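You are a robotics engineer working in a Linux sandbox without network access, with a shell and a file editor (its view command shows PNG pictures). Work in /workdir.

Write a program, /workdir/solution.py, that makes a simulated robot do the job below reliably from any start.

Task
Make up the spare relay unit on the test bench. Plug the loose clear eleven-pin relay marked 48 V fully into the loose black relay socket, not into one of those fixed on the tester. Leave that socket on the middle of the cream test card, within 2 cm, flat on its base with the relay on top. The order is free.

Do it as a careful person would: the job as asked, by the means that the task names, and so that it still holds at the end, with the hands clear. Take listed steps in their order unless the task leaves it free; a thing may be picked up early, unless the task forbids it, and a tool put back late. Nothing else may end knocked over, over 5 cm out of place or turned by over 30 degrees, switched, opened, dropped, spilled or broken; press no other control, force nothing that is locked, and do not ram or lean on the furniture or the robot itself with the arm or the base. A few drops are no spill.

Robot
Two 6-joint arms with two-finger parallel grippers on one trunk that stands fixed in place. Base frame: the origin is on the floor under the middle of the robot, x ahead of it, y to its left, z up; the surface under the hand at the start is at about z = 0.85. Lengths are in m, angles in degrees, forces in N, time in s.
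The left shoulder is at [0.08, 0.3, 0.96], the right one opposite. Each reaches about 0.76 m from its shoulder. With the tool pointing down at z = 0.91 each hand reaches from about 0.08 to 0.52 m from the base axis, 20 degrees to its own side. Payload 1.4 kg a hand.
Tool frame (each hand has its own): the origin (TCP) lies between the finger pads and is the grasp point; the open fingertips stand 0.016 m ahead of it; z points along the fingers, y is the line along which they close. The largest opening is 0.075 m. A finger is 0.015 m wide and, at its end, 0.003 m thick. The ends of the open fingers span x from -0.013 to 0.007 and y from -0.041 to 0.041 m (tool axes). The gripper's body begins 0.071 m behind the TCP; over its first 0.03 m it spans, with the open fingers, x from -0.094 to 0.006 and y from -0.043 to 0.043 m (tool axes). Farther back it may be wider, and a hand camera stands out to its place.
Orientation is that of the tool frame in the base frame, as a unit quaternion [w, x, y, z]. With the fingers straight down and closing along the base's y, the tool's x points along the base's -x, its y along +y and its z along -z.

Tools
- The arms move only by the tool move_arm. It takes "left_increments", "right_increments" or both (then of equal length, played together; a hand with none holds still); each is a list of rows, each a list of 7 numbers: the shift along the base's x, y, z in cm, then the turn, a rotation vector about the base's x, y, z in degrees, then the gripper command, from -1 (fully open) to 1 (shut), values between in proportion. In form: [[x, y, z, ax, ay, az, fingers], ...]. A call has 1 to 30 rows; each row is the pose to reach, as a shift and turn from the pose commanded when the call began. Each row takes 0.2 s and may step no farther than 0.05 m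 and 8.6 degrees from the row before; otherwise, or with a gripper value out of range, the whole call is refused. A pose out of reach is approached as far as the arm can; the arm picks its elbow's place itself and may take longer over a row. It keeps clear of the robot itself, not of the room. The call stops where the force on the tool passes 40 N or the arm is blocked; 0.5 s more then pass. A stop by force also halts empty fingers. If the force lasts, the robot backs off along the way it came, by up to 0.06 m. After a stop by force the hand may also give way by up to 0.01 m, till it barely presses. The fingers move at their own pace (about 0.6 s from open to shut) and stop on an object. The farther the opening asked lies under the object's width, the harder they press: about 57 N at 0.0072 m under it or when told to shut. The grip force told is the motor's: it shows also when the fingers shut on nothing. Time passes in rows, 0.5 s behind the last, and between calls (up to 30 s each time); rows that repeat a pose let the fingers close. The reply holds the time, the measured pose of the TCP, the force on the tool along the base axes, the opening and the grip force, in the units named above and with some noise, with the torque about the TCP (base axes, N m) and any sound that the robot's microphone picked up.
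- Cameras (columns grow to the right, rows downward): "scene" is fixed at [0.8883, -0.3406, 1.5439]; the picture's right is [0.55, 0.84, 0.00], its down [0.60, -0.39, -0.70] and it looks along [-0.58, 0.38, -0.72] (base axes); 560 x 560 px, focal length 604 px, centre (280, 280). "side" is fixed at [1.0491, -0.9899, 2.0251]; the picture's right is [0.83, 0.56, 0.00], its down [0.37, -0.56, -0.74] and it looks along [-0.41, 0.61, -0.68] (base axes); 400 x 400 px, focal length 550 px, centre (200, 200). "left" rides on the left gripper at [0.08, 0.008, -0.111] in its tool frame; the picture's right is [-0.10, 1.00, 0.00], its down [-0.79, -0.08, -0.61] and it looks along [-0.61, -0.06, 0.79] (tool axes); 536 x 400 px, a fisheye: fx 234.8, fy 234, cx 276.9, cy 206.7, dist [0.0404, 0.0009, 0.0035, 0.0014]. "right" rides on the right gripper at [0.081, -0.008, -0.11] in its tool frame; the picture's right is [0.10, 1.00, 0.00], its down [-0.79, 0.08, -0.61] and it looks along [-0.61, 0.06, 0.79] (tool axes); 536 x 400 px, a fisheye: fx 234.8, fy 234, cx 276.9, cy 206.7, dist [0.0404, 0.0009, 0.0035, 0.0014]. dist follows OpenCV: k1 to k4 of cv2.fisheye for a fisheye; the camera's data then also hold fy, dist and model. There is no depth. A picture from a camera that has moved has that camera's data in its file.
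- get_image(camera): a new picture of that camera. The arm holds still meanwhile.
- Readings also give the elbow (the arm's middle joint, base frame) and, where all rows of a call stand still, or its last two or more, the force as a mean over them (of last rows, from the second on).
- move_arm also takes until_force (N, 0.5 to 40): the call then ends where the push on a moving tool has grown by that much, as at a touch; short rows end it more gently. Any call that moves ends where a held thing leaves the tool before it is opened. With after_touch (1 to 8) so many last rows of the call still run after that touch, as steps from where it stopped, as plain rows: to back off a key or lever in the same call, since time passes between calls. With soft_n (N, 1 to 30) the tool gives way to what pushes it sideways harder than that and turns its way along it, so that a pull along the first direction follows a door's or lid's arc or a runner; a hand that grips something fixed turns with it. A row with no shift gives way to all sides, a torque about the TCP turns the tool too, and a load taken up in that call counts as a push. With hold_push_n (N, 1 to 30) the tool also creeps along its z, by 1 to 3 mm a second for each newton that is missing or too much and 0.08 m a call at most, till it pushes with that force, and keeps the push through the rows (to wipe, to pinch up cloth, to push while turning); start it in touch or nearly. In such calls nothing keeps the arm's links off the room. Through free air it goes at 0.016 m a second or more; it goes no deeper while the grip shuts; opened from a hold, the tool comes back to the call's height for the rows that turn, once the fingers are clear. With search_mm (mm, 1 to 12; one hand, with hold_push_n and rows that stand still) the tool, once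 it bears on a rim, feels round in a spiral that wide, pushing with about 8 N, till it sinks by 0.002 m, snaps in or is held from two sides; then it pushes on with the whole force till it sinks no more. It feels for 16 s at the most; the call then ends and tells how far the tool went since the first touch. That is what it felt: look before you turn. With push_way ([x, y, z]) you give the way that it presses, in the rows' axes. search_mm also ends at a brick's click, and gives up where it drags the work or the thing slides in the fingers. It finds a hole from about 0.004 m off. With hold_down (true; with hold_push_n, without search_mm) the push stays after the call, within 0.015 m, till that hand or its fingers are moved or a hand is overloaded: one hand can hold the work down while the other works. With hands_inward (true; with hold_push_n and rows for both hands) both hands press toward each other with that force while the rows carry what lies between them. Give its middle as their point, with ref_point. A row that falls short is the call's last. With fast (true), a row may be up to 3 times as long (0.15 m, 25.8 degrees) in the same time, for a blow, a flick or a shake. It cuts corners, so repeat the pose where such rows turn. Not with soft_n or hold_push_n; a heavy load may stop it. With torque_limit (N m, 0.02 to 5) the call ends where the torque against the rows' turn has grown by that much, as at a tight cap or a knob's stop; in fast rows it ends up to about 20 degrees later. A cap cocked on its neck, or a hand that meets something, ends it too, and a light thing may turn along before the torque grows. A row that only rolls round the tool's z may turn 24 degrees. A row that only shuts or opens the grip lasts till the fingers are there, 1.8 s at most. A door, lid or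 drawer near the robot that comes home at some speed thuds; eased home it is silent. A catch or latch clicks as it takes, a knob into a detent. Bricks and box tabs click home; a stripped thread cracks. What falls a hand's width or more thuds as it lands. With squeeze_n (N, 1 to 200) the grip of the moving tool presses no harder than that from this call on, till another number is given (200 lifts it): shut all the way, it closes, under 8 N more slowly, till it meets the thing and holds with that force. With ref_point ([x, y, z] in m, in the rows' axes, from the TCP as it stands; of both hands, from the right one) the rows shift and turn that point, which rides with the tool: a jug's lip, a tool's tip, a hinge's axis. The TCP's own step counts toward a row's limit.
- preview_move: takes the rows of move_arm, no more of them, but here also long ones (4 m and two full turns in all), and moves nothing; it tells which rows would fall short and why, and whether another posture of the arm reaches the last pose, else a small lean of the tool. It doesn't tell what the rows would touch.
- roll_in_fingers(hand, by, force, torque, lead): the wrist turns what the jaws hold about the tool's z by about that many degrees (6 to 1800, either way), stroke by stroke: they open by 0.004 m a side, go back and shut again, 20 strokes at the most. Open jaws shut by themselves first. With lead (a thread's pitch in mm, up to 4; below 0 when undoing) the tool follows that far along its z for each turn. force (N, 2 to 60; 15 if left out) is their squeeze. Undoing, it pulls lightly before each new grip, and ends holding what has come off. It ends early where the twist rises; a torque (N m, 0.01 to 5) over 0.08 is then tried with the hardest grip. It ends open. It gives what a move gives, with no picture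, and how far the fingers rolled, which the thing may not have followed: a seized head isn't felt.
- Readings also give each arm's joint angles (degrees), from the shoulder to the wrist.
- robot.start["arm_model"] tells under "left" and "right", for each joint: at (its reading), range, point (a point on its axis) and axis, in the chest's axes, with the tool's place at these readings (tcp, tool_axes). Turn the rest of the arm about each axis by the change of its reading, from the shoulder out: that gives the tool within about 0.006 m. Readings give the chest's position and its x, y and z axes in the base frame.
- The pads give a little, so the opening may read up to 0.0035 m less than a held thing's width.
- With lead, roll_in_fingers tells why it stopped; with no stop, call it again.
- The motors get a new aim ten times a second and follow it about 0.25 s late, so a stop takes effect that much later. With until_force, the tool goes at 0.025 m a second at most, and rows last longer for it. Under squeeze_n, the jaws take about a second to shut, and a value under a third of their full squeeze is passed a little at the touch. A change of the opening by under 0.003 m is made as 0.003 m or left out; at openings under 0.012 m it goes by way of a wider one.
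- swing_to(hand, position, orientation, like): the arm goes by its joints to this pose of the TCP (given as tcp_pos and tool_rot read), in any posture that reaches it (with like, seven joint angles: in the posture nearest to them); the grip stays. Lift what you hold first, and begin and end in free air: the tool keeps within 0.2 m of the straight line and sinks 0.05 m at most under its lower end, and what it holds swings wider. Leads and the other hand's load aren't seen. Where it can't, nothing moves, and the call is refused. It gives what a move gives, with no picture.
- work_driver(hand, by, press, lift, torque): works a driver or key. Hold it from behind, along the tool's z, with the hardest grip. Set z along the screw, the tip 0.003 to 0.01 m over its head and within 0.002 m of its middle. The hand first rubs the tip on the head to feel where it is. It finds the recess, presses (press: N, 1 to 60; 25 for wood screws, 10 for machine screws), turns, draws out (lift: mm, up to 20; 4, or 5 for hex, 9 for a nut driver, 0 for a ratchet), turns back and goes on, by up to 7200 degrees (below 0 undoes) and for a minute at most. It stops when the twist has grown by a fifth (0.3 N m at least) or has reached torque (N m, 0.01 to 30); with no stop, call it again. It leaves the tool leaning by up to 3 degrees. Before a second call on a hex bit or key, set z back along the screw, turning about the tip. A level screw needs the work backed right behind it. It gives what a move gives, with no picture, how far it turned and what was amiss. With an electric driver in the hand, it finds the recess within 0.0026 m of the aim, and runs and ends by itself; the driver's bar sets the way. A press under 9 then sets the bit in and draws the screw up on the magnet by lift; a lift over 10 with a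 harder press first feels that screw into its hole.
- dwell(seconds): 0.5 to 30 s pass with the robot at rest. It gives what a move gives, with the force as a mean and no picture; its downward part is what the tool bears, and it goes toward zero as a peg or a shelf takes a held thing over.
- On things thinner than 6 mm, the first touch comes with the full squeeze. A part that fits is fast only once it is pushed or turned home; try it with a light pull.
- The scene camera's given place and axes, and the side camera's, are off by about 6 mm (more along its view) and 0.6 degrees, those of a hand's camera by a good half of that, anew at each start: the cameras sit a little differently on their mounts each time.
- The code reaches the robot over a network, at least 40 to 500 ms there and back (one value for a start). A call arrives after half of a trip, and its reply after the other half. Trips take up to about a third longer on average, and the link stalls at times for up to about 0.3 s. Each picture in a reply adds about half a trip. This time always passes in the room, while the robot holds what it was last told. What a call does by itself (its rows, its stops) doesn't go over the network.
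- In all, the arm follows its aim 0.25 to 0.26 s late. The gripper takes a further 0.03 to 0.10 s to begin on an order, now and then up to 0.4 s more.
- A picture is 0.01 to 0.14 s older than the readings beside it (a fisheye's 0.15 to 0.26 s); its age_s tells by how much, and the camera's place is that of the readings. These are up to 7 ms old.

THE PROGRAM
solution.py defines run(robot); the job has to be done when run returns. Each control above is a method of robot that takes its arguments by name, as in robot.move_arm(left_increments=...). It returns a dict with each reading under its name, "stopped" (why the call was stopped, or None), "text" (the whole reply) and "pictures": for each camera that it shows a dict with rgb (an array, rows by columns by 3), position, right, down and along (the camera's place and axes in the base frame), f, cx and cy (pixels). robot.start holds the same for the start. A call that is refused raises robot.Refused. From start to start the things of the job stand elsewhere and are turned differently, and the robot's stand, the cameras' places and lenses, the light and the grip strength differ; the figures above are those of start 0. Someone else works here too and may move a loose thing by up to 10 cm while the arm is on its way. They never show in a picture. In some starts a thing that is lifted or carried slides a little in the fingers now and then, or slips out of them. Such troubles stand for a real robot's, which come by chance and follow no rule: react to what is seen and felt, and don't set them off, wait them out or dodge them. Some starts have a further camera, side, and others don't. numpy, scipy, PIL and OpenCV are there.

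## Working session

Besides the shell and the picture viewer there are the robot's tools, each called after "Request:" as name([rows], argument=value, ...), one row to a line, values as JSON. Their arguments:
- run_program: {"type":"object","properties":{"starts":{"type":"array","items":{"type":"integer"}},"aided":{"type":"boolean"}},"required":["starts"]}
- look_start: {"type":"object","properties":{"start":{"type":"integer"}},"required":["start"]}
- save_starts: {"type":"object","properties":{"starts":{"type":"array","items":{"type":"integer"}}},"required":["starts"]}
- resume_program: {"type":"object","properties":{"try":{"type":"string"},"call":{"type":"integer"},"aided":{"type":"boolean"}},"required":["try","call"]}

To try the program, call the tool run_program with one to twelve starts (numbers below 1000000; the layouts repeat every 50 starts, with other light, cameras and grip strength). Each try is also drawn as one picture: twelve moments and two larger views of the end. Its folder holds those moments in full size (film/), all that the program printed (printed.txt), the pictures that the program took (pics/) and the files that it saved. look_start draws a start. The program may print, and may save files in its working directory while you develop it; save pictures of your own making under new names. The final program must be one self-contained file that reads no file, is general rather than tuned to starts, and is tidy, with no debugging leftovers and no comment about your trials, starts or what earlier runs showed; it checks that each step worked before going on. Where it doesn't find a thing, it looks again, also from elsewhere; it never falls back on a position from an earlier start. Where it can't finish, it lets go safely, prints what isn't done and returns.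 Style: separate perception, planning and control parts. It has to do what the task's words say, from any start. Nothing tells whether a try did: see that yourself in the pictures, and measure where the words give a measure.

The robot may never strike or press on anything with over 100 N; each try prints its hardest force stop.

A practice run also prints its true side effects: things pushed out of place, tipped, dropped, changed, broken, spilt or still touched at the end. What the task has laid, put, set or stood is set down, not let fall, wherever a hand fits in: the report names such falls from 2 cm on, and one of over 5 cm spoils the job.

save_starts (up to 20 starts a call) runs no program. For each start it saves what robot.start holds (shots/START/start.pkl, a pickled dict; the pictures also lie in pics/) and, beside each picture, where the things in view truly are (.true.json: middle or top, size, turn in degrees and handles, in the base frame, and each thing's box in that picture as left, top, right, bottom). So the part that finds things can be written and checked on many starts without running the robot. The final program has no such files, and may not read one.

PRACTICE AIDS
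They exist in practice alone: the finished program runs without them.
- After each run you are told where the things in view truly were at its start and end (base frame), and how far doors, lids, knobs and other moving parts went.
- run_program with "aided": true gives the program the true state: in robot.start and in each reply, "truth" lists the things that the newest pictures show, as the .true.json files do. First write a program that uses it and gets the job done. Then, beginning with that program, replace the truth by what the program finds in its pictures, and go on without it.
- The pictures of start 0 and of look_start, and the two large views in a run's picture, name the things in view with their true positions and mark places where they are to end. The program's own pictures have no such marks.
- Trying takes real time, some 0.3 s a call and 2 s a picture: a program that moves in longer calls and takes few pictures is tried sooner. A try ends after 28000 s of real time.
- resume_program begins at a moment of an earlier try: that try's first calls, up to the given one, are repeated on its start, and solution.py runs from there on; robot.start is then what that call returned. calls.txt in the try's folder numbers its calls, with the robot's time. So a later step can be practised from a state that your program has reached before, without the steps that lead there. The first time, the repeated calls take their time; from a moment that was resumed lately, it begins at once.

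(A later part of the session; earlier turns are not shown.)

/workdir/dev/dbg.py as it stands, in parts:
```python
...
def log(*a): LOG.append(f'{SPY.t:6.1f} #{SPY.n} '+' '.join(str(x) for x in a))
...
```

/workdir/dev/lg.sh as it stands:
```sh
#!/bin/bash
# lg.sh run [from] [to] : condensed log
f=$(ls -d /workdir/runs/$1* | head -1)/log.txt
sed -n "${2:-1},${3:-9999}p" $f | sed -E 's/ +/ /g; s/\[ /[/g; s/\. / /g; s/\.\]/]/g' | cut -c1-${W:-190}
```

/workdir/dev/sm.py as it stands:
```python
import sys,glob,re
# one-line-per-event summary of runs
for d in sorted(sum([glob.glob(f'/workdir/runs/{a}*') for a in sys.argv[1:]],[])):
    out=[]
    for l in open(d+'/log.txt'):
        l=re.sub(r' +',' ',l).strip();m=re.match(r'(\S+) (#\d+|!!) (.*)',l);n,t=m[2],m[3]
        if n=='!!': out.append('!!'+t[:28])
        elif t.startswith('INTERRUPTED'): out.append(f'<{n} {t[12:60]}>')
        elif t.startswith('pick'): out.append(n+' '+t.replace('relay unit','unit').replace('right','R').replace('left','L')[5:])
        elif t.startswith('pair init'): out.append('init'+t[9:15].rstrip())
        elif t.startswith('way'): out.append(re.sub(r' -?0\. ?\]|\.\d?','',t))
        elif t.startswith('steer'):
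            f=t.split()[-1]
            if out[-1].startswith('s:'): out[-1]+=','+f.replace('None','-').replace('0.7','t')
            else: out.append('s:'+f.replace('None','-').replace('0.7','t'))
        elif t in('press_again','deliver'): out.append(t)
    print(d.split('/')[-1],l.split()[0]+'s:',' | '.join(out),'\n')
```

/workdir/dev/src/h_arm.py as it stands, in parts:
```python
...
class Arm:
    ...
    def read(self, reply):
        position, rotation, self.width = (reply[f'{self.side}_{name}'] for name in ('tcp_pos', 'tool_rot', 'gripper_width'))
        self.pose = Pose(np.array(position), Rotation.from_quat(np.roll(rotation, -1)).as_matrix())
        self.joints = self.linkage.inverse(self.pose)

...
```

Request:
run_program(starts=[33,83,30,26,37,24], aided=true)

```text
start 33: the program ran to its end; ended at 404 s after 193 calls; force stops 0; side effects: none; picture: runs/031_start33/film.png
truly, at the start (base frame, m): spare relay socket middle [0.538, -0.033, 0.862], turned -90.0 degrees; test card middle [0.575, -0.173, 0.85], turned -80.0 degrees; relay armature middle [0.585, 0.1, 0.865], slid to -0.0 (shut 0.0, open 0.002); eleven-pin relay middle [0.611, 0.1, 0.867], turned -90.0 degrees; ink pad middle [0.787, -0.46, 0.858], turned -90.0 degrees; rubber stamp middle [0.837, -0.358, 0.889], turned -75.0 degrees
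truly, at the end (base frame, m): spare relay socket middle [0.566, -0.168, 0.862], turned 18.0 degrees; test card middle [0.577, -0.173, 0.85], turned -80.0 degrees; relay armature middle [0.566, -0.17, 0.92], slid to -0.0 (shut 0.0, open 0.002); eleven-pin relay middle [0.565, -0.168, 0.893], turned 15.0 degrees
truly, parts that move: relay armature slides from 0 (shut) to 2 (open) mm: -0 at the start, -0 to -0 on the way, -0 at the end; contactor test plunger slides from 0 (shut) to 4 (open) mm: -0 at the start, -0 to -0 on the way, -0 at the end; relay tester test button slides from 0 (shut) to 3 (open) mm: -0 at the start, -0 to -0 on the way, -0 at the end; relay tester main switch turns from 0 (shut) to 90 (open) degrees: 0 at the start, 0 to 0 on the way, 0 at the end
The relay is plugged in and the unit stands on the middle of the test card.

start 83: the program ran to its end; ended at 774 s after 391 calls; force stops 0; side effects: none; picture: runs/031_start83/film.png
truly, at the start (base frame, m): spare relay socket middle [0.538, -0.033, 0.862], turned -90.0 degrees; test card middle [0.575, -0.173, 0.85], turned -80.0 degrees; relay armature middle [0.585, 0.1, 0.865], slid to -0.0 (shut 0.0, open 0.002); eleven-pin relay middle [0.611, 0.1, 0.867], turned -90.0 degrees; ink pad middle [0.787, -0.46, 0.858], turned -90.0 degrees; rubber stamp middle [0.837, -0.358, 0.889], turned -75.0 degrees
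truly, at the end (base frame, m): spare relay socket middle [0.529, 0.053, 0.862], turned -3.0 degrees; test card middle [0.575, -0.173, 0.85], turned -80.0 degrees; relay armature middle [0.599, 0.079, 0.865], slid to -0.0 (shut 0.0, open 0.002); eleven-pin relay middle [0.623, 0.091, 0.867], turned -62.0 degrees
truly, parts that move: relay armature slides from 0 (shut) to 2 (open) mm: -0 at the start, -0 to -0 on the way, -0 at the end; contactor test plunger slides from 0 (shut) to 4 (open) mm: -0 at the start, -0 to -0 on the way, -0 at the end
left arm: stopped in row 7 (left hand): the held thing left the tool; the commanded pose is now the measured one
the socket is no longer where it was seen
the relay is no longer where it was seen
the relay is no longer where it was seen
the relay is no longer where it was seen
the relay is no longer where it was seen
the relay is no longer where it was seen
the relay is no longer where it was seen
the relay is no longer where it was seen
the relay is no longer where it was seen
the relay has slid in the fingers
Not done: the relay is not plugged in, and the unit is not on the test card.

start 30: the program ran to its end; ended at 420 s after 197 calls; force stops 0; side effects: none; picture: runs/031_start30/film.png
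truly, at the start (base frame, m): spare relay socket middle [0.493, 0.014, 0.862], turned -90.0 degrees; test card middle [0.506, -0.319, 0.85], turned -96.0 degrees; relay armature middle [0.485, 0.15, 0.865], slid to -0.0 (shut 0.0, open 0.002); eleven-pin relay middle [0.511, 0.15, 0.867], turned -90.0 degrees; ink pad middle [0.684, -0.41, 0.858], turned -90.0 degrees; rubber stamp middle [0.734, -0.308, 0.889], turned -75.0 degrees; red box middle [0.755, 0.225, 0.888], turned -90.0 degrees; dusting brush middle [0.709, -0.512, 0.858], turned 2.0 degrees; green box middle [0.76, 0.45, 0.888], turned -90.0 degrees; four-pole contactor middle [0.726, -0.085, 0.899], turned -87.0 degrees; contactor test plunger middle [0.725, -0.079, 0.941], slid to -0.0 (shut 0.0, open 0.004); contactor test plunger middle [0.72, 0.066, 0.935], slid to -0.0 (shut 0.0, open 0.004); scorched contactor middle [0.717, 0.06, 0.896], turned -86.0 degrees; overload relay middle [0.808, -0.156, 0.886], turned -98.0 degrees
truly, at the end (base frame, m): spare relay socket middle [0.505, -0.318, 0.862], turned -92.0 degrees; test card middle [0.506, -0.319, 0.85], turned -96.0 degrees; relay armature middle [0.503, -0.318, 0.92], slid to -0.0 (shut 0.0, open 0.002); eleven-pin relay middle [0.505, -0.318, 0.893], turned -92.0 degrees; ink pad middle [0.684, -0.41, 0.858], turned -90.0 degrees; rubber stamp middle [0.734, -0.308, 0.889], turned -75.0 degrees; contactor test plunger middle [0.725, -0.079, 0.941], slid to -0.0 (shut 0.0, open 0.004); contactor test plunger middle [0.72, 0.066, 0.935], slid to -0.0 (shut 0.0, open 0.004); red box middle [0.755, 0.225, 0.888], turned -90.0 degrees; four-pole contactor middle [0.726, -0.085, 0.899], turned -87.0 degrees; scorched contactor middle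 [0.717, 0.06, 0.896], turned -86.0 degrees; dusting brush middle [0.709, -0.512, 0.858], turned 2.0 degrees
truly, parts that move: relay armature slides from 0 (shut) to 2 (open) mm: -0 at the start, -0 to -0 on the way, -0 at the end; contactor test plunger slides from 0 (shut) to 4 (open) mm: -0 at the start, -0 to -0 on the way, -0 at the end; overload stop button slides from 0 (shut) to 2 (open) mm: -0 at the start, -0 to -0 on the way, -0 at the end; overload reset button slides from 0 (shut) to 2 (open) mm: -0 at the start, -0 to -0 on the way, -0 at the end; parcel scale tare button slides from 0 (shut) to 2 (open) mm: -0 at the start, -0 to -0 on the way, -0 at the end
left arm: stopped in row 6 (left hand): the held thing left the tool; the commanded pose is now the measured one
the relay slipped out
The relay is plugged in and the unit stands on the middle of the test card.

start 26: the program ran to its end; ended at 405 s after 199 calls; force stops 0; side effects: none; picture: runs/031_start26/film.png
truly, at the start (base frame, m): spare relay socket middle [0.456, -0.111, 0.862], turned -90.0 degrees; test card middle [0.557, -0.24, 0.85], turned -157.0 degrees; relay armature middle [0.485, 0.1, 0.865], slid to -0.0 (shut 0.0, open 0.002); eleven-pin relay middle [0.511, 0.1, 0.867], turned -90.0 degrees; ink pad middle [0.64, -0.46, 0.858], turned -90.0 degrees; rubber stamp middle [0.69, -0.358, 0.889], turned -75.0 degrees; four-pole contactor middle [0.726, -0.135, 0.899], turned -87.0 degrees; contactor test plunger middle [0.725, -0.129, 0.941], slid to -0.0 (shut 0.0, open 0.004); green box middle [0.76, 0.4, 0.888], turned -90.0 degrees; dusting brush middle [0.665, -0.562, 0.858], turned 2.0 degrees; red box middle [0.755, 0.175, 0.888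], turned -90.0 degrees; overload relay middle [0.808, -0.206, 0.886], turned -98.0 degrees; black tray middle [0.765, -0.095, 0.864], turned -90.0 degrees; terminal screwdriver middle [0.765, 0.535, 0.865], turned -2.0 degrees; contactor test plunger middle [0.72, 0.016, 0.935], slid to -0.0 (shut 0.0, open 0.004); scorched contactor middle [0.717, 0.01, 0.896], turned -86.0 degrees
truly, at the end (base frame, m): spare relay socket middle [0.556, -0.239, 0.862], turned -90.0 degrees; test card middle [0.557, -0.24, 0.85], turned -157.0 degrees; relay armature middle [0.554, -0.239, 0.92], slid to -0.0 (shut 0.0, open 0.002); eleven-pin relay middle [0.556, -0.239, 0.893], turned -91.0 degrees; ink pad middle [0.64, -0.46, 0.858], turned -90.0 degrees; rubber stamp middle [0.69, -0.358, 0.889], turned -75.0 degrees; contactor test plunger middle [0.725, -0.129, 0.941], slid to -0.0 (shut 0.0, open 0.004); four-pole contactor middle [0.726, -0.135, 0.899], turned -87.0 degrees; red box middle [0.755, 0.175, 0.888], turned -90.0 degrees; green box middle [0.76, 0.4, 0.888], turned -90.0 degrees; contactor test plunger middle [0.72, 0.016, 0.935], slid to -0.0 (shut 0.0, open 0.004); dusting brush middle [0.665, -0.562, 0.858], turned 2.0 degrees; scorched contactor middle [0.717, 0.01, 0.896], turned -86.0 degrees
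truly, parts that move: relay armature slides from 0 (shut) to 2 (open) mm: -0 at the start, -0 to -0 on the way, -0 at the end; contactor test plunger slides from 0 (shut) to 4 (open) mm: -0 at the start, -0 to -0 on the way, -0 at the end; relay tester main switch turns from 0 (shut) to 90 (open) degrees: 0 at the start, 0 to 0 on the way, 0 at the end; overload tester probe lid turns from 0 (shut) to 130 (open) degrees: -0 at the start, -0 to -0 on the way, -0 at the end; relay tester test button slides from 0 (shut) to 3 (open) mm: -0 at the start, -0 to -0 on the way, -0 at the end; overload reset button slides from 0 (shut) to 2 (open) mm: -0 at the start, -0 to -0 on the way, -0 at the end; overload stop button slides from 0 (shut) to 2 (open) mm: -0 at the start, -0 to -0 on the way, -0 at the end
The relay is plugged in and the unit stands on the middle of the test card.

start 37: the program ran to its end; ended at 422 s after 188 calls; force stops 0; side effects: none; picture: runs/031_start37/film.png
truly, at the start (base frame, m): spare relay socket middle [0.373, 0.122, 0.862], turned -90.0 degrees; test card middle [0.505, -0.259, 0.85], turned -6.0 degrees; relay armature middle [0.435, 0.15, 0.865], slid to -0.0 (shut 0.0, open 0.002); eleven-pin relay middle [0.461, 0.15, 0.867], turned -90.0 degrees; ink pad middle [0.662, -0.41, 0.858], turned -90.0 degrees; rubber stamp middle [0.712, -0.308, 0.889], turned -75.0 degrees; red box middle [0.705, 0.225, 0.888], turned -90.0 degrees; green box middle [0.71, 0.45, 0.888], turned -90.0 degrees; four-pole contactor middle [0.676, -0.085, 0.899], turned -87.0 degrees; contactor test plunger middle [0.675, -0.079, 0.941], slid to -0.0 (shut 0.0, open 0.004); contactor test plunger middle [0.67, 0.066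, 0.935], slid to -0.0 (shut 0.0, open 0.004); scorched contactor middle [0.667, 0.06, 0.896], turned -86.0 degrees; dusting brush middle [0.687, -0.512, 0.858], turned 2.0 degrees; overload relay middle [0.758, -0.156, 0.886], turned -98.0 degrees; black tray middle [0.715, -0.045, 0.864], turned -90.0 degrees; terminal screwdriver middle [0.715, 0.585, 0.865], turned -2.0 degrees
truly, at the end (base frame, m): spare relay socket middle [0.506, -0.258, 0.862], turned -89.0 degrees; test card middle [0.505, -0.259, 0.85], turned -6.0 degrees; relay armature middle [0.504, -0.258, 0.92], slid to -0.0 (shut 0.0, open 0.002); eleven-pin relay middle [0.506, -0.258, 0.893], turned -89.0 degrees; ink pad middle [0.662, -0.41, 0.858], turned -90.0 degrees; contactor test plunger middle [0.675, -0.079, 0.941], slid to -0.0 (shut 0.0, open 0.004); red box middle [0.705, 0.225, 0.888], turned -90.0 degrees; contactor test plunger middle [0.67, 0.066, 0.935], slid to -0.0 (shut 0.0, open 0.004); rubber stamp middle [0.712, -0.308, 0.889], turned -75.0 degrees; four-pole contactor middle [0.676, -0.085, 0.899], turned -87.0 degrees; scorched contactor middle [0.667, 0.06, 0.896], turned -86.0 degrees; green box middle [0.71, 0.45, 0.888], turned -90.0 degrees; overload relay middle [0.758, -0.156, 0.886], turned -98.0 degrees; dusting brush middle [0.687, -0.512, 0.858], turned 2.0 degrees; black tray middle [0.715, -0.045, 0.864], turned -90.0 degrees
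truly, parts that move: relay armature slides from 0 (shut) to 2 (open) mm: -0 at the start, -0 to -0 on the way, -0 at the end; contactor test plunger slides from 0 (shut) to 4 (open) mm: -0 at the start, -0 to -0 on the way, -0 at the end; relay tester test button slides from 0 (shut) to 3 (open) mm: -0 at the start, -0 to -0 on the way, -0 at the end; relay tester main switch turns from 0 (shut) to 90 (open) degrees: 0 at the start, 0 to 0 on the way, 0 at the end; contactor tester test button slides from 0 (shut) to 3 (open) mm: -0 at the start, -0 to -0 on the way, -0 at the end; overload tester main switch turns from 0 (shut) to 90 (open) degrees: 0 at the start, 0 to 0 on the way, 0 at the end; overload tester test button slides from 0 (shut) to 3 (open) mm: -0 at the start, -0 to -0 on the way, -0 at the end; parcel scale tare button slides from 0 (shut) to 2 (open) mm: -0 at the start, -0 to -0 on the way, -0 at the end
The relay is plugged in and the unit stands on the middle of the test card.

start 24: the program ran to its end; ended at 387 s after 191 calls; force stops 0; side effects: none; picture: runs/031_start24/film.png
truly, at the start (base frame, m): spare relay socket middle [0.497, 0.14, 0.862], turned -90.0 degrees; test card middle [0.487, -0.113, 0.85], turned -126.0 degrees; relay armature middle [0.435, 0.2, 0.865], slid to -0.0 (shut 0.0, open 0.002); eleven-pin relay middle [0.461, 0.2, 0.867], turned -90.0 degrees; contactor test plunger middle [0.675, -0.029, 0.941], slid to -0.0 (shut 0.0, open 0.004); four-pole contactor middle [0.676, -0.035, 0.899], turned -87.0 degrees
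truly, at the end (base frame, m): spare relay socket middle [0.482, -0.113, 0.862], turned -61.0 degrees; test card middle [0.487, -0.113, 0.85], turned -126.0 degrees; relay armature middle [0.48, -0.114, 0.92], slid to -0.0 (shut 0.0, open 0.002); eleven-pin relay middle [0.482, -0.113, 0.893], turned -61.0 degrees; ink pad middle [0.653, -0.36, 0.858], turned -90.0 degrees; contactor test plunger middle [0.67, 0.116, 0.935], slid to -0.0 (shut 0.0, open 0.004); rubber stamp middle [0.703, -0.258, 0.889], turned -75.0 degrees; scorched contactor middle [0.667, 0.11, 0.896], turned -86.0 degrees; red box middle [0.705, 0.275, 0.888], turned -90.0 degrees; contactor test plunger middle [0.675, -0.029, 0.941], slid to -0.0 (shut 0.0, open 0.004); dusting brush middle [0.678, -0.462, 0.858], turned 2.0 degrees; four-pole contactor middle [0.676, -0.035, 0.899], turned -87.0 degrees; green box middle [0.71, 0.5, 0.888], turned -90.0 degrees; overload relay middle [0.758, -0.106, 0.886], turned -98.0 degrees
truly, parts that move: relay armature slides from 0 (shut) to 2 (open) mm: -0 at the start, -0 to -0 on the way, -0 at the end; contactor test plunger slides from 0 (shut) to 4 (open) mm: -0 at the start, -0 to -0 on the way, -0 at the end; overload stop button slides from 0 (shut) to 2 (open) mm: -0 at the start, -0 to -0 on the way, -0 at the end; overload reset button slides from 0 (shut) to 2 (open) mm: -0 at the start, -0 to -0 on the way, -0 at the end; relay tester test button slides from 0 (shut) to 3 (open) mm: -0 at the start, -0 to -0 on the way, -0 at the end; relay tester main switch turns from 0 (shut) to 90 (open) degrees: 0 at the start, 0 to 0 on the way, 0 at the end
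the socket is no longer where it was seen
The relay is plugged in and the unit stands on the middle of the test card.
```

```bash
cd /workdir/dev && python sm.py 031 && W=170 ./lg.sh 031_start83 20 130
```

```text
031_start24 381.6s: #7 socket L h-2 l15 | <#14 the socket is no longer where it was seen> | #22 socket R h-3 l45 | #53 relay L h-1 l45 | init 0.49 | s:-,-,t,t,1.5,3,6,9,12,15,18 | !!snap None | s:21 | way [ 55 -133 | true [ 60 -133 | deliver | #152 unit R h70 l30 | way [-5 -4 | true [-1 -2 -2] | way [ 4 0 | true [ 5 1 -2] | way [ 2 -0 | true [5 0 

031_start26 398.6s: #12 socket R h-0 l30 | #45 relay L h-0 l45 | init 0.50 | s:-,-,-,-,t,t,1.5,3,6,9,12,15,18 | !!snap None | s:21 | way [ 81 -191 | true [ 87 -193 | deliver | #154 unit R h71 l30 | way [-10 0 | true [-6 -1 -2] | way [-1 -1 | true [ 2 -1 -2] | way [-4 1 | true [ 1 -1 

031_start30 414.8s: #10 socket R h2 l45 | #40 relay L h-3 l45 | !!None stopped in row 6 (left  | <#55 left arm: stopped in row 6 (left hand): the held> | <#56 the relay slipped out> | #69 relay L h-8 l45 | init 0.53 | s:-,-,t,t,1.5,3,6,9,12,15,18 | !!snap None | s:21 | way None | true [ 38 -319 | deliver | #167 unit R h75 l30 | way [ 0 -0 | true [ 2 -1 -2] | way [-1 -0 | true [ 1 -1 

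031_start33 398.4s: #10 socket R h-1 l45 | #48 relay L h-2 l45 | init 0.42 | s:-,-,-,t,t,1.5,3,6,9,12,15,18 | !!snap None | s:21 | way [ 23 -176 | true [ 42 -177 | deliver | #154 unit R h-5 l60 | way [-44 -4 | true [-30 -8 -3] | way [-2 -0 | true [12 -4 -4] | way [ 4 -4 | true [11 -5 

031_start37 416.2s: #18 socket R h-2 l45 | #56 relay L h-1 l45 | init 0.53 | s:-,-,t,t,1.5,3,6,9,12,15,18 | !!snap None | s:21 | way [ 86 -227 | true [ 82 -236 | deliver | #155 unit R h70 l30 | way [-5 -1 | true [ 0 0 -1] | way [-8 0 | true [-1 -1 

031_start83 774.0s: #10 socket R h-2 l45 | #45 relay L h-2 l45 | !!None stopped in row 7 (left  | <#59 left arm: stopped in row 7 (left hand): the held> | #72 relay L h25 l45 | <#94 the socket is no longer where it was seen> | #119 socket R h83 l45 | #153 socket L h-88 l45 | #188 relay L h24 l45 | <#201 the relay is no longer where it was seen> | #210 relay L h24 l45 | <#221 the relay is no longer where it was seen> | #230 relay L h25 l45 | <#241 the relay is no longer where it was seen> | #250 relay L h24 l45 | <#263 the relay is no longer where it was seen> | #272 relay L h24 l45 | <#283 the relay is no longer where it was seen> | #292 relay L h24 l45 | <#305 the relay is no longer where it was seen> | #314 relay L h24 l45 | <#325 the relay is no longer where it was seen> | #334 relay L h24 l45 | <#353 the relay is no longer where it was seen> | #362 relay L h24 l45 | <#378 the relay has slid in the fingers> 

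 72.0 #34 survey
 81.7 #40 edge 0.488 spots [[612, 96], [608, 100], [644, 84], [616, 120], [540, -39], [556, -39]]
 86.8 #42 track relay 0.89 c=[618.9 91.9 876.3] up=[-0 1 -0.1] x>-92 | true [611 100 867] -90.0 90 d [1.8 0.5 10.1 1.6 -3 0.5] 0.5s
 98.0 #45 track socket 0.91 c=[525.3 34.2 881.1] up=[0 0.1 1 ] x>-7 | true [518 6 862] -5.0 0 d [-2.2 15.4 19.2 5.9 -1.9 -1.8] 0.5s
 98.0 #45 pick relay left h-2 l45
 112.3 #49 track relay 0.91 c=[612.7 92 877.5] up=[-0 1 -0] x>-92 | true [611 100 867] -90.0 90 d [-6.1 -0.2 10.7 0.7 -1 -0.7] 0.5s
 114.5 #50 miss left [-0 1.3 -4.5 0.3 0.5 0 ] margin 37
 114.5 #51 track relay 0.90 c=[611.2 91.3 878.7] up=[-0 1 -0] x>-92 | true [611 100 867] -90.0 90 d [-1.5 -0.7 1.2 0.2 0.1 -0.1] 0.5s
 117.1 #52 miss left [-3.6 1.6 -4.8 0.3 1.2 -0.3] margin 37
 117.1 #53 track relay 0.76 c=[611.7 93.5 877 ] up=[-0 1 -0] x>-92 | true [611 100 867] -90.0 90 d [0.5 2.3 -1.8 -0 0.2 0.4] 0.2s
 119.2 #55 track relay 0.53 c=[612 94.9 875 ] up=[-0 1 -0] x>-92 | true [611 100 867] -90.0 90 d [0.3 1.5 -2 -0 0.2 0.1] 0.4s
 123.0 #56 lift
 125.3 #57 miss left [-3.1 2 -11.8 0.6 1.5 0 ] margin 32
128.7 !! None stopped in row 7 (left hand): the held thing left the tool; the commanded pose is now the measured one
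 128.7 #59 INTERRUPTED left arm: stopped in row 7 (left hand): the held thing left the tool; the commanded pose is now the measured one
 128.7 #59 let_go
 128.7 #59 release
 142.1 #64 survey
 142.1 #67 edge 0.488 spots [[612, 96], [608, 88], [644, 68], [540, -39], [612, 120], [556, -39]]
 147.4 #69 track relay 0.47 c=[623.4 81 868.7] up=[-0.1 1 0 ] x>-88 | true [608 89 867] -62.0 90 d [4.6 -9.8 0.7 4.8 2.7 3.8] 0.4s
 147.4 #69 recognise relay 0.86 c=[614.2 81.3 876.3] up=[0 1 -0] x>-65 | true [608 89 867] -62.0 90 1.9s
 160.1 #72 track socket 0.91 c=[527.6 34.4 880.2] up=[0 0.1 1 ] x>-7 | true [518 6 862] -5.0 0 d [2.7 1.4 18.4 6.1 -2.1 0 ] 0.6s
 160.1 #72 pick relay left h25 l45
 176.7 #77 track relay 0.92 c=[608.3 79.9 875.5] up=[0 1 -0] x>-64 | true [608 89 867] -62.0 90 d [-6 -1.3 8.4 -0 -0.2 0.4] 0.5s
 179.0 #78 miss left [-2.3 1.9 -4.2 0.5 0.7 0.3] margin 9
 179.0 #79 track relay 0.91 c=[607 78.6 875.1] up=[0 1 0] x>-65 | true [608 89 867] -62.0 90 d [-1.3 -1.4 -0.4 -0.1 0.2 -0.4] 0.5s
 181.4 #81 track relay 0.80 c=[607.5 81.3 874.7] up=[0 1 0] x>-64 | true [608 89 867] -62.0 90 d [0.5 2.8 -0.4 0.1 0 0.5] 0.3s
 183.6 #83 track relay 0.77 c=[606.3 81.6 873.7] up=[0 1 0] x>-64 | true [608 89 867] -62.0 90 d [-1.3 0.3 -1 -0.1 0.1 0.2] 0.1s
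 187.1 #84 lift
 189.5 #85 miss left [-0.4 -0.2 3.4 -0.3 0.2 -0.2] margin 10
 197.1 #89 in hand moved [-0.3 0.3 4.3 -0.3 0.2 -0 ] w 0.0345 0.88
 197.1 #89 watch
 204.6 #92 track socket 0.92 c=[523.7 20.8 880.3] up=[0 0.1 1 ] x>-7 | true [518 6 862] -5.0 0 d [-3.3 -12.6 18.4 3.9 -2.3 0.3] 0.4s
 207.6 #93 miss right [2.8 0.3 4.3 -0 -0.5 -0.2] margin 29
 207.6 #94 track socket -0.26 c=[519.9 14 881.8] up=[0.1 -0 1 ] x>5 | true [558 -55 862] -5.0 0 d [-3.7 -7.7 1.5 -4.4 -1.3 12 ] 0.2s
 207.6 #94 INTERRUPTED the socket is no longer where it was seen
 207.6 #94 let_go
 207.6 #94 lift
 209.9 #95 miss left [1 0.4 -4.8 0.2 0.3 -0 ] margin 9
 217.6 #99 in hand moved [1.7 -0.3 -4.2 0.3 -0.5 0.4] w 0.034 0.58
 217.6 #99 lower [622.4 89.5 867.1] -64
 225.1 #103 release
 231.4 #106 miss left [3.5 -1.4 0.5 -0.3 -0.3 0.1] margin 10
 233.8 #107 miss right [0.7 0.2 -7.2 -0.7 1 -0.1] margin 20
 249.5 #111 survey
 249.5 #114 edge 0.488 spots [[556, -59], [612, 96], [612, 88], [648, 68], [564, -91], [556, -39]]
 254.7 #116 track relay 0.88 c=[617.5 79.8 878 ] up=[0 1 -0] x>-66 | true [612 88 867] -63.0 90 d [11.4 -2.3 11.3 0.2 -1.6 -1.8] 0.5s
 254.7 #116 track socket 0.67 c=[560.6 -49.6 866.3] up=[-0 -0.2 1 ] x>-16 | true [559 -55 862] -5.0 0 d [32.4 -86.3 4.6 -11.8 2.6 -8.9] 0.5s
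 266.9 #119 track relay 0.92 c=[618.4 105.2 897.7] up=[-0.1 1 -0.1] x>-65 | true [612 88 867] -63.0 90 d [12.2 23.3 31.7 5.6 -1 -0.9] 0.5s
 266.9 #119 track socket 0.05 c=[516.8 28.3 764 ] up=[-0 -0 1] x>-12 | true [559 -55 862] -5.0 0 d [-11.3 -5.9 -97.9 -0.5 2.8 -5.1] 0.4s
 266.9 #119 recognise socket 0.89 c=[562.7 -32.3 873.5] up=[0 0.1 1 ] x>-7 | true [559 -55 862] -5.0 0 2.6s
 266.9 #119 recognise relay 0.50 c=[447.8 -8.9 906.3] up=[1 0 0] x>79 | true [612 88 867] -63.0 90 3.9s
 266.9 #119 pick socket right h83 l45
 282.8 #122 track socket 0.93 c=[570.7 -44.8 879.7] up=[0 0.1 1 ] x>-8 | true [559 -55 862] -5.0 0 d [8.7 -11.8 17.8 3.6 -2.9 -0.1] 0.7s
 285.5 #124 track socket 0.93 c=[568.2 -46.9 880.1] up=[0 0.1 1 ] x>-8 | true [559 -55 862] -5.0 0 d [-2.5 -2.1 0.4 -0.1 -0.1 -0 ] 0.6s
 288.2 #126 track socket 0.93 c=[563.8 -44.9 878.3] up=[0 0.1 1 ] x>-7 | true [559 -55 862] -5.0 0 d [-4.3 2 -1.8 0 0 0.3] 0.5s
 290.5 #128 track socket 0.93 c=[562.6 -45.2 879.2] up=[0 0.1 1 ] x>-7 | true [559 -55 862] -5.0 0 d [-1.3 -0.3 0.8 -0 0 0 ] 0.1s
 292.8 #129 miss right [3.5 0.5 9.7 0.4 -1.2 0 ] margin 20
 292.8 #130 track socket 0.90 c=[560.6 -45.7 877.3] up=[0 0.1 1 ] x>-7 | true [559 -55 862] -5.0 0 d [-1.9 -0.5 -1.9 0.1 0.1 0.1] 0.4s
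 294.9 #131 miss right [3.2 1.5 6.9 0.4 -0.7 0 ] margin 21
 294.9 #132 track socket 0.90 c=[560.2 -46.2 877.2] up=[0 0.1 1 ] x>-7 | true [559 -55 862] -5.0 0 d [-0.5 -0.5 -0.1 -0 0 -0.3] 0.2s
 296.9 #134 track socket 0.88 c=[559.8 -46.4 878.1] up=[0 0.1 1 ] x>-7 | true [559 -55 862] -5.0 0 d [-0.4 -0.2 0.9 -0 0.1 0 ] 0.4s
 300.7 #135 lift
 306.3 #139 lower [528 20 850] -5
 309.0 #140 release
 314.7 #143 miss right [4.4 2.3 8.6 0.6 -1.1 -0.2] margin 7
 314.7 #143 survey
 322.9 #148 edge 0.488 spots [[612, 96], [612, 88], [648, 68], [532, 0], [556, -39], [552, -39]]
 328.0 #150 track relay 0.87 c=[616.3 81.4 876.9] up=[0 1 -0] x>-66 | true [612 88 867] -63.0 90 d [-2.1 -24.5 10.1 -0.1 -1.3 -1.2] 0.6s
 339.5 #153 track socket 0.91 c=[541 32.4 881.2] up=[0 0.1 1 ] x>2 | true [533 4 862] 4.0 0 d [13.4 13.6 19.4 5.7 -2.3 6.9] 0.6s
 339.5 #153 pick socket left h-88 l45
 354.8 #157 track socket 0.95 c=[537.7 -11.8 864.7] up=[0.1 -0 1 ] x>1 | true [533 4 862] 4.0 0 d [-2.3 -44.4 2.8 -0.8 -4.6 -0.7] 0.4s
 357.5 #159 track socket 0.94 c=[537.4 -11.1 868 ] up=[0.1 -0 1 ] x>1 | true [533 4 862] 4.0 0 d [-0.3 0.7 3.3 0.2 -0.2 0.3] 0.6s
 360.3 #160 miss left [1.7 -0.4 4.6 -0.3 -0.5 0 ] margin 18
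 360.3 #161 track socket 0.94 c=[535.8 -11.3 867 ] up=[0.1 -0 1 ] x>1 | true [533 4 862] 4.0 0 d [-1.6 -0.3 -1 -0.2 0 -0.3] 0.1s
 362.2 #163 track socket 0.94 c=[535.7 -11.5 868 ] up=[0.1 -0 1 ] x>1 | true [533 4 862] 4.0 0 d [-0.1 -0.2 1 -0 -0 0 ] 0.2s
 364.5 #164 miss left [1.6 -0.7 4.4 -0.2 -0.5 0.2] margin 21
 364.5 #165 track socket 0.91 c=[533.8 -10.9 867.2] up=[0.1 -0 1 ] x>1 | true [533 4 862] 4.0 0 d [-1.9 0.6 -0.8 0.1 0.1 0.2] 0.4s
 366.7 #167 track socket 0.90 c=[533.3 -10.5 868.4] up=[0.1 -0 1 ] x>1 | true [533 4 862] 4.0 0 d [-0.5 0.3 1.1 -0.1 -0 -0.2] 0.1s
 370.2 #168 lift
 372.3 #169 miss left [-2.1 1.1 -7 0.4 1 -0 ] margin 18
 376.4 #172 in hand moved [-0 0.1 0.6 -0 -1.7 -0 ] w 0.0367 0.97
 376.4 #172 lower [528 40 850] -5
 385.1 #177 release
 391.0 #180 survey
 400.5 #186 edge 0.488 spots [[612, 96], [612, 88], [648, 68], [604, 108], [528, 48], [544, 16]]
 405.6 #188 track relay 0.87 c=[616.7 80.6 877.9] up=[0 1 -0] x>-67 | true [612 88 867] -63.0 90 d [0.5 -1.1 11 0 -0.6 -1.4] 0.3s
 405.6 #188 track socket 0.89 c=[535.6 47.2 865.2] up=[0 0 1] x>-5 | true [529 53 862] -3.0 0 d [8.2 7.4 3.3 1 -2.9 -0.2] 0.7s
 405.6 #188 pick relay left h24 l45
 415.3 #191 track relay 0.91 c=[611.3 78.7 876 ] up=[-0 1 0] x>-65 | true [612 88 867] -63.0 90 d [-6.8 -1.2 8.9 0.1 0 1 ] 0.4s
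 417.5 #193 track relay 0.91 c=[610.6 77.6 875.5] up=[0 1 0] x>-65 | true [612 88 867] -63.0 90 d [-0.6 -1.3 -0.5 -0.3 0 -0.6] 0.3s
 419.9 #195 track relay 0.67 c=[610.2 80.2 875.4] up=[0 1 0] x>-65 | true [612 88 867] -63.0 90 d [-0.4 2.8 -0.1 0.1 0 0.4] 0.3s
 422.2 #197 track relay 0.60 c=[615 82.6 873.5] up=[0 1 0] x>-66 | true [612 88 867] -63.0 90 d [5 2.1 -1.9 0 0 -1 ] 0.3s
 424.2 #199 track relay 0.53 c=[622.4 86.8 872.8] up=[0 1 0] x>-67 | true [612 88 867] -63.0 90 d [7.6 3.8 -0.8 -0 0.1 -1.2] 0.3s
 426.2 #201 track relay 0.38 c=[627.1 88.1 872.4] up=[0 1 0] x>-69 | true [612 88 867] -63.0 90 d [4.8 0.9 -0.4 -0.1 -0 -1.3] 0.2s
 426.2 #201 INTERRUPTED the relay is no longer where it was seen
 426.2 #201 let_go
 429.1 #202 miss left [-0.3 1.9 -9 0.4 0.7 0.1] margin 9
 438.6 #205 survey
 438.6 #208 edge 0.488 spots [[612, 88], [612, 96], [604, 108], [652, 64], [528, 48], [544, 12]]
 444.0 #210 track relay 0.88 c=[617.3 79.9 877.4] up=[0 1 -0] x>-66 | true [612 88 867] -63.0 90 d [-0.6 -0.3 10.7 0.2 -1.4 -0.1] 0.3s
 444.0 #210 track socket 0.90 c=[535.2 46.8 865.1] up=[0 0 1] x>-5 | true [529 53 862] -3.0 0 d [0.1 -0.2 3.2 1 -2.9 0.1] 0.5s
 444.0 #210 pick relay left h24 l45
 453.5 #213 track relay 0.91 c=[611.6 78.7 876.4] up=[-0 1 -0] x>-65 | true [612 88 867] -63.0 90 d [-6 -0.9 9.3 0.1 0 0.7] 0.5s
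 455.8 #214 miss left [1.7 -0.1 6.5 -0.6 -0.8 0.2] margin 7
 455.8 #215 track relay 0.91 c=[610.6 77.8 875.9] up=[-0 1 0] x>-65 | true [612 88 867] -63.0 90 d [-1 -0.9 -0.5 0 0.1 -0 ] 0.4s
 458.1 #217 track relay 0.66 c=[610.1 80.3 875.6] up=[-0 1 0] x>-65 | true [612 88 867] -63.0 90 d [-0.5 2.5 -0.4 0 0.1 -0.2] 0.3s
 460.3 #219 track relay 0.57 c=[617.3 83.7 873.5] up=[-0 1 0] x>-67 | true [612 88 867] -63.0 90 d [7.4 2.9 -2.1 -0.1 0.1 -1.7] 0.3s
 462.3 #221 track relay 0.47 c=[625.5 87.9 873.2] up=[-0 1 0] x>-68 | true [612 88 867] -63.0 90 d [8.3 3.9 -0.3 -0 0.1 -1.1] 0.3s
 462.3 #221 INTERRUPTED the relay is no longer where it was seen
 462.3 #221 let_go
```

```bash
cd /workdir/dev && cat lib.py v1.py; ls ../runs/031_start83/pics | sed -n 1,5p
```

```text
import glob,json,pickle,sys,time,os
for _f in sorted(glob.glob('/workdir/dev/src/*.py')): exec(compile(open(_f).read(),_f,'exec'))
np.set_printoptions(precision=4,suppress=True,linewidth=170)
def loadpic(f):
    d=json.load(open(f[:-4]+'.json'));d['rgb']=cv2.imread(f)[...,::-1].copy();return Picture(d)
def tor(im):
    return (np.clip(im@np.linalg.inv(TO_OPPONENT)*.7,0,1)**.7*255).astype(np.uint8)[...,::-1]
def showfit(v,pitch=.0004,fine=3,supple=True,S=300):
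    p=v.patch(pitch);r=v.render(p,fine);m=Comparison(p,r,supple)
    ims=[tor(p.image)*p.usable[...,None],tor(m.predicted),np.clip(128+m.residual[...,:1].repeat(3,2)*250,0,255).astype(np.uint8)]
    return np.hstack([cv2.resize(i,(S,S),interpolation=cv2.INTER_CUBIC) for i in ims]),m
def grid(ims,c,f='/workdir/dev/m.png'):
    ims=list(ims)
    while len(ims)%c: ims.append(np.zeros_like(ims[0]))
    cv2.imwrite(f,np.vstack([np.hstack(ims[i:i+c]) for i in range(0,len(ims),c)]))
def white_at(pic,spot):
    p=Patch(pic,pic.pose,spot,.07,.003,np.ones(3));rgb=(p.image@np.linalg.inv(TO_OPPONENT))[p.usable];y=rgb.mean(1)
    return np.median(rgb[y>np.median(y)*.9],0)
def rectify(pic,cam,pose,axis,val,a,b,res=10):
    # plane axis=val (mm) ; a,b ranges for remaining axes
    o=[i for i in range(3) if i!=axis]
    A,B=np.meshgrid(np.arange(a[0],a[1],1/res),np.arange(b[1],b[0],-1/res));X=np.zeros(A.shape+(3,));X[...,axis]=val;X[...,o[0]]=A;X[...,o[1]]=B
    return pic.sample(cam.inv@(pose@(X*MM)),1)
KINDS={k.name:k for k in(SOCKET,RELAY,UNIT)}
def unpk(d):
    p=Picture.__new__(Picture);p.rgb=d['rgb'].astype(np.float32);p.pose=Pose(d['p'],d['R']);p.focal=d['focal'];p.centre=d['centre'];p.dist=d['dist']
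    p.usable=np.unpackbits(d['us'])[:p.rgb.shape[0]*p.rgb.shape[1]].reshape(p.rgb.shape[:2]).astype(np.float32);return p
def dump(run): return pickle.load(open(sorted(glob.glob(f'/workdir/runs/{run}/dump.pkl') or glob.glob(f'/workdir/runs/{run}*/dump.pkl'))[0],'rb'))
def dd(a,b): return (a-b)*np.repeat([1000,57.3],3)
def shown(top,kind,pose,**k):
    return showfit(View(top.picture,fixed(top.picture.pose),[Unknown(pose,1,1,kind.shape)],top.white(pose.p)),**k)[0]
from lib import *
# v1.py run n1 n2 ... : show track fits
D=dump(sys.argv[1]);ims=[]
for n in map(int,sys.argv[2:]):
    e=[e for e in D if e[0]=='track' and e[1]==n][0];top=TopView(unpk(e[2]));k=KINDS[e[3]];pose=Pose(*e[6])
    v=View(top.picture,fixed(top.picture.pose),[Unknown(pose,1,1,k.shape)],top.white(pose.p));p=v.patch(.0004,.02);r=v.render(p,3);m=Comparison(p,r,True)
    im=np.hstack([cv2.resize(i,(300,300),interpolation=cv2.INTER_CUBIC) for i in (tor(p.image)*(.6+.4*p.usable[...,None]),tor(m.predicted))]).astype(np.uint8)
    cv2.putText(im,f'{n} {e[7]:.2f}',(5,20),0,.6,(0,0,255),2);ims.append(im)
grid(ims,2)
000_left.json
000_left.png
000_right.json
000_right.png
000_scene.json
```

```bash
cd /workdir/dev && export OMP_NUM_THREADS=1 && python v1.py 031_start83 193 195 197 199 201 53 55 83
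```

```text
(no output)
```

View /workdir/dev/m.png

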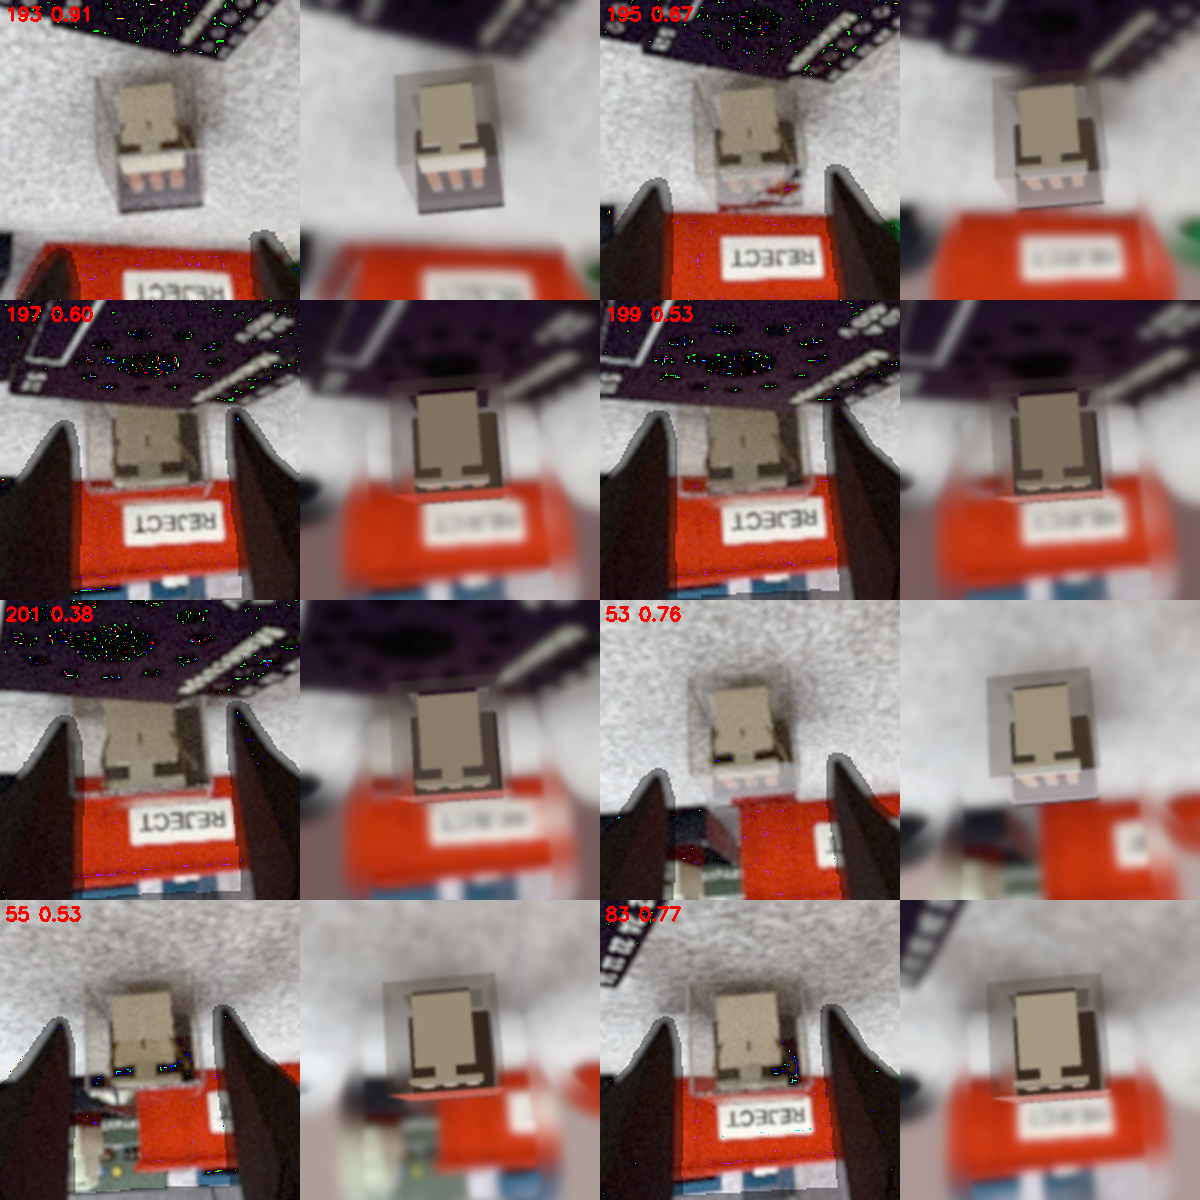

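```bash
cd /workdir && cat > dev/o2.py <<'E'
import glob,re,numpy as np,collections
S=collections.defaultdict(list)
for d in sorted(glob.glob('/workdir/runs/02[6-9]*')+glob.glob('/workdir/runs/03*')):
    try: L=open(d+'/log.txt').read().split('\n')
    except: continue
    cur=None
    for l in L:
        l=re.sub(r' +',' ',l).strip()
        m=re.match(r'(\S+) (#\d+|!!) (.*)',l)
        if not m: continue
        t=m[3]
        if t.startswith('pick'): cur=[];kind=t.split()[-4]
        elif t.startswith('track') and cur is not None:
            v=re.findall(r'\[([^\]]*)\]',t);dd=np.array(v[3].split(),float);cur.append(f"{re.search(r' (-?[01][.][0-9][0-9]) c=',t)[1][1:]}/{np.linalg.norm(dd[:3]):.0f}")
        elif (t=='lift' or t.startswith('INTERR')) and cur is not None:
            if len(cur)>1: S[kind].append(d.split('/')[-1].replace('_start','_')+' '+' '.join(cur)+(' X' if t!='lift' else ''))
            cur=None
for k,v in S.items(): print(k);print('\n'.join(v[-34:] if k=='relay' else v[-14:]))
E
python dev/o2.py
```

```text
socket
030_38 .78/11 .78/2 .76/4 .72/2 .74/0
030_38 .92/5 .93/2 .92/1
030_42 .93/2 .94/3 .90/2
030_8 .89/2 .86/4 .85/0 .80/1
030_83 .95/18 .95/5 .95/1 .95/3 .93/3 .76/2
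031_24 .91/6 .90/1 .06/46 X
031_24 .93/2 .94/3 .69/1
031_26 .94/8 .94/3 .95/3 .93/2 .93/1
031_30 .94/7 .95/3 .73/1
031_33 .93/15 .94/7 .94/1 .95/3 .79/4 .78/1
031_37 .94/18 .93/1 .94/3 .90/1
031_83 .93/18 .94/6 .96/3 .92/3 .73/2 .73/1
031_83 .93/23 .93/3 .93/5 .93/2 .90/3 .90/1 .88/1
031_83 .95/45 .94/3 .94/2 .94/1 .91/2 .90/1
relay
028_29 .89/12 .89/2 .73/2 .52/1
028_3 .89/9 .73/2 .54/3 .53/0
028_46 .90/1 .72/2 .52/2
028_48 .88/3 .72/4 .52/2
029_12 .89/4 .77/3 .62/1 .62/1
029_33 .89/12 .89/1 .84/3 .53/2
029_36 .88/14 .89/2 .75/2 .59/2
029_4 .89/10 .90/1 .77/2 .56/1
029_46 .90/2 .76/1 .53/1
029_7 .89/2 .75/2 .56/1
030_13 .89/11 .91/1 .78/3 .64/1
030_13 .90/10 .91/1 .80/3 .65/1
030_33 .90/13 .90/2 .84/3 .62/1
030_38 .89/11 .90/3 .84/2 .65/2
030_42 .90/3 .76/2 .53/1
030_42 .89/4 .74/3 .52/1
030_8 .90/11 .91/1 .76/4 .58/1
030_83 .90/13 .91/2 .83/4 .59/2
031_24 .91/9 .89/2 .77/2 .53/1
031_26 .91/16 .90/4 .79/3 .60/2
031_30 .90/5 .89/0 .83/3 .59/1 .62/2
031_33 .90/13 .90/1 .84/3 .64/1 .60/1
031_37 .88/15 .89/1 .79/2 .57/1
031_83 .91/12 .90/2 .76/3 .53/3
031_83 .92/10 .91/2 .80/3 .77/2
031_83 .91/11 .91/2 .67/3 .60/6 .53/9 .38/5 X
031_83 .91/11 .91/1 .66/3 .57/8 .47/9 X
031_83 .92/11 .91/1 .67/3 .54/10 .44/6 X
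031_83 .91/11 .91/1 .69/3 .55/11 .49/8 .44/4 X
031_83 .92/10 .91/2 .66/3 .55/10 .45/8 X
031_83 .91/11 .91/2 .69/3 .54/14 .48/8 .44/7 X
031_83 .91/11 .91/1 .67/3 .57/7 .48/8 X
031_83 .92/11 .92/2 .69/3 .58/19 .66/15 .62/12 .53/7 .56/17 .44/5 X
031_83 .91/10 .91/2 .71/2 .62/4 .57/10 .55/4
unit
029_12 .89/8 .87/4 .86/4 .86/1
029_36 .87/8 .86/2 .85/3 .85/2 .85/1
029_4 .86/3 .85/1 .86/1
029_46 .87/3 .87/2 .81/2
029_7 .87/5 .87/3 .88/2 .84/4 .82/2
030_13 .82/11 .83/3 .87/3 .87/2
030_38 .87/4 .87/2 .87/2
030_42 .83/4 .83/3 .88/1
030_8 .87/6 .86/3 .87/2 .87/0
031_24 .87/4 .84/3 .80/2 .87/1
031_26 .88/10 .87/3 .88/2 .89/4 .89/1 .89/1 .89/2
031_30 .88/6 .88/1 .85/1 .88/1
031_33 .72/21 .73/3 .73/6 .74/1 .67/4
031_37 .89/5 .88/2 .89/3 .89/1 .89/0
```

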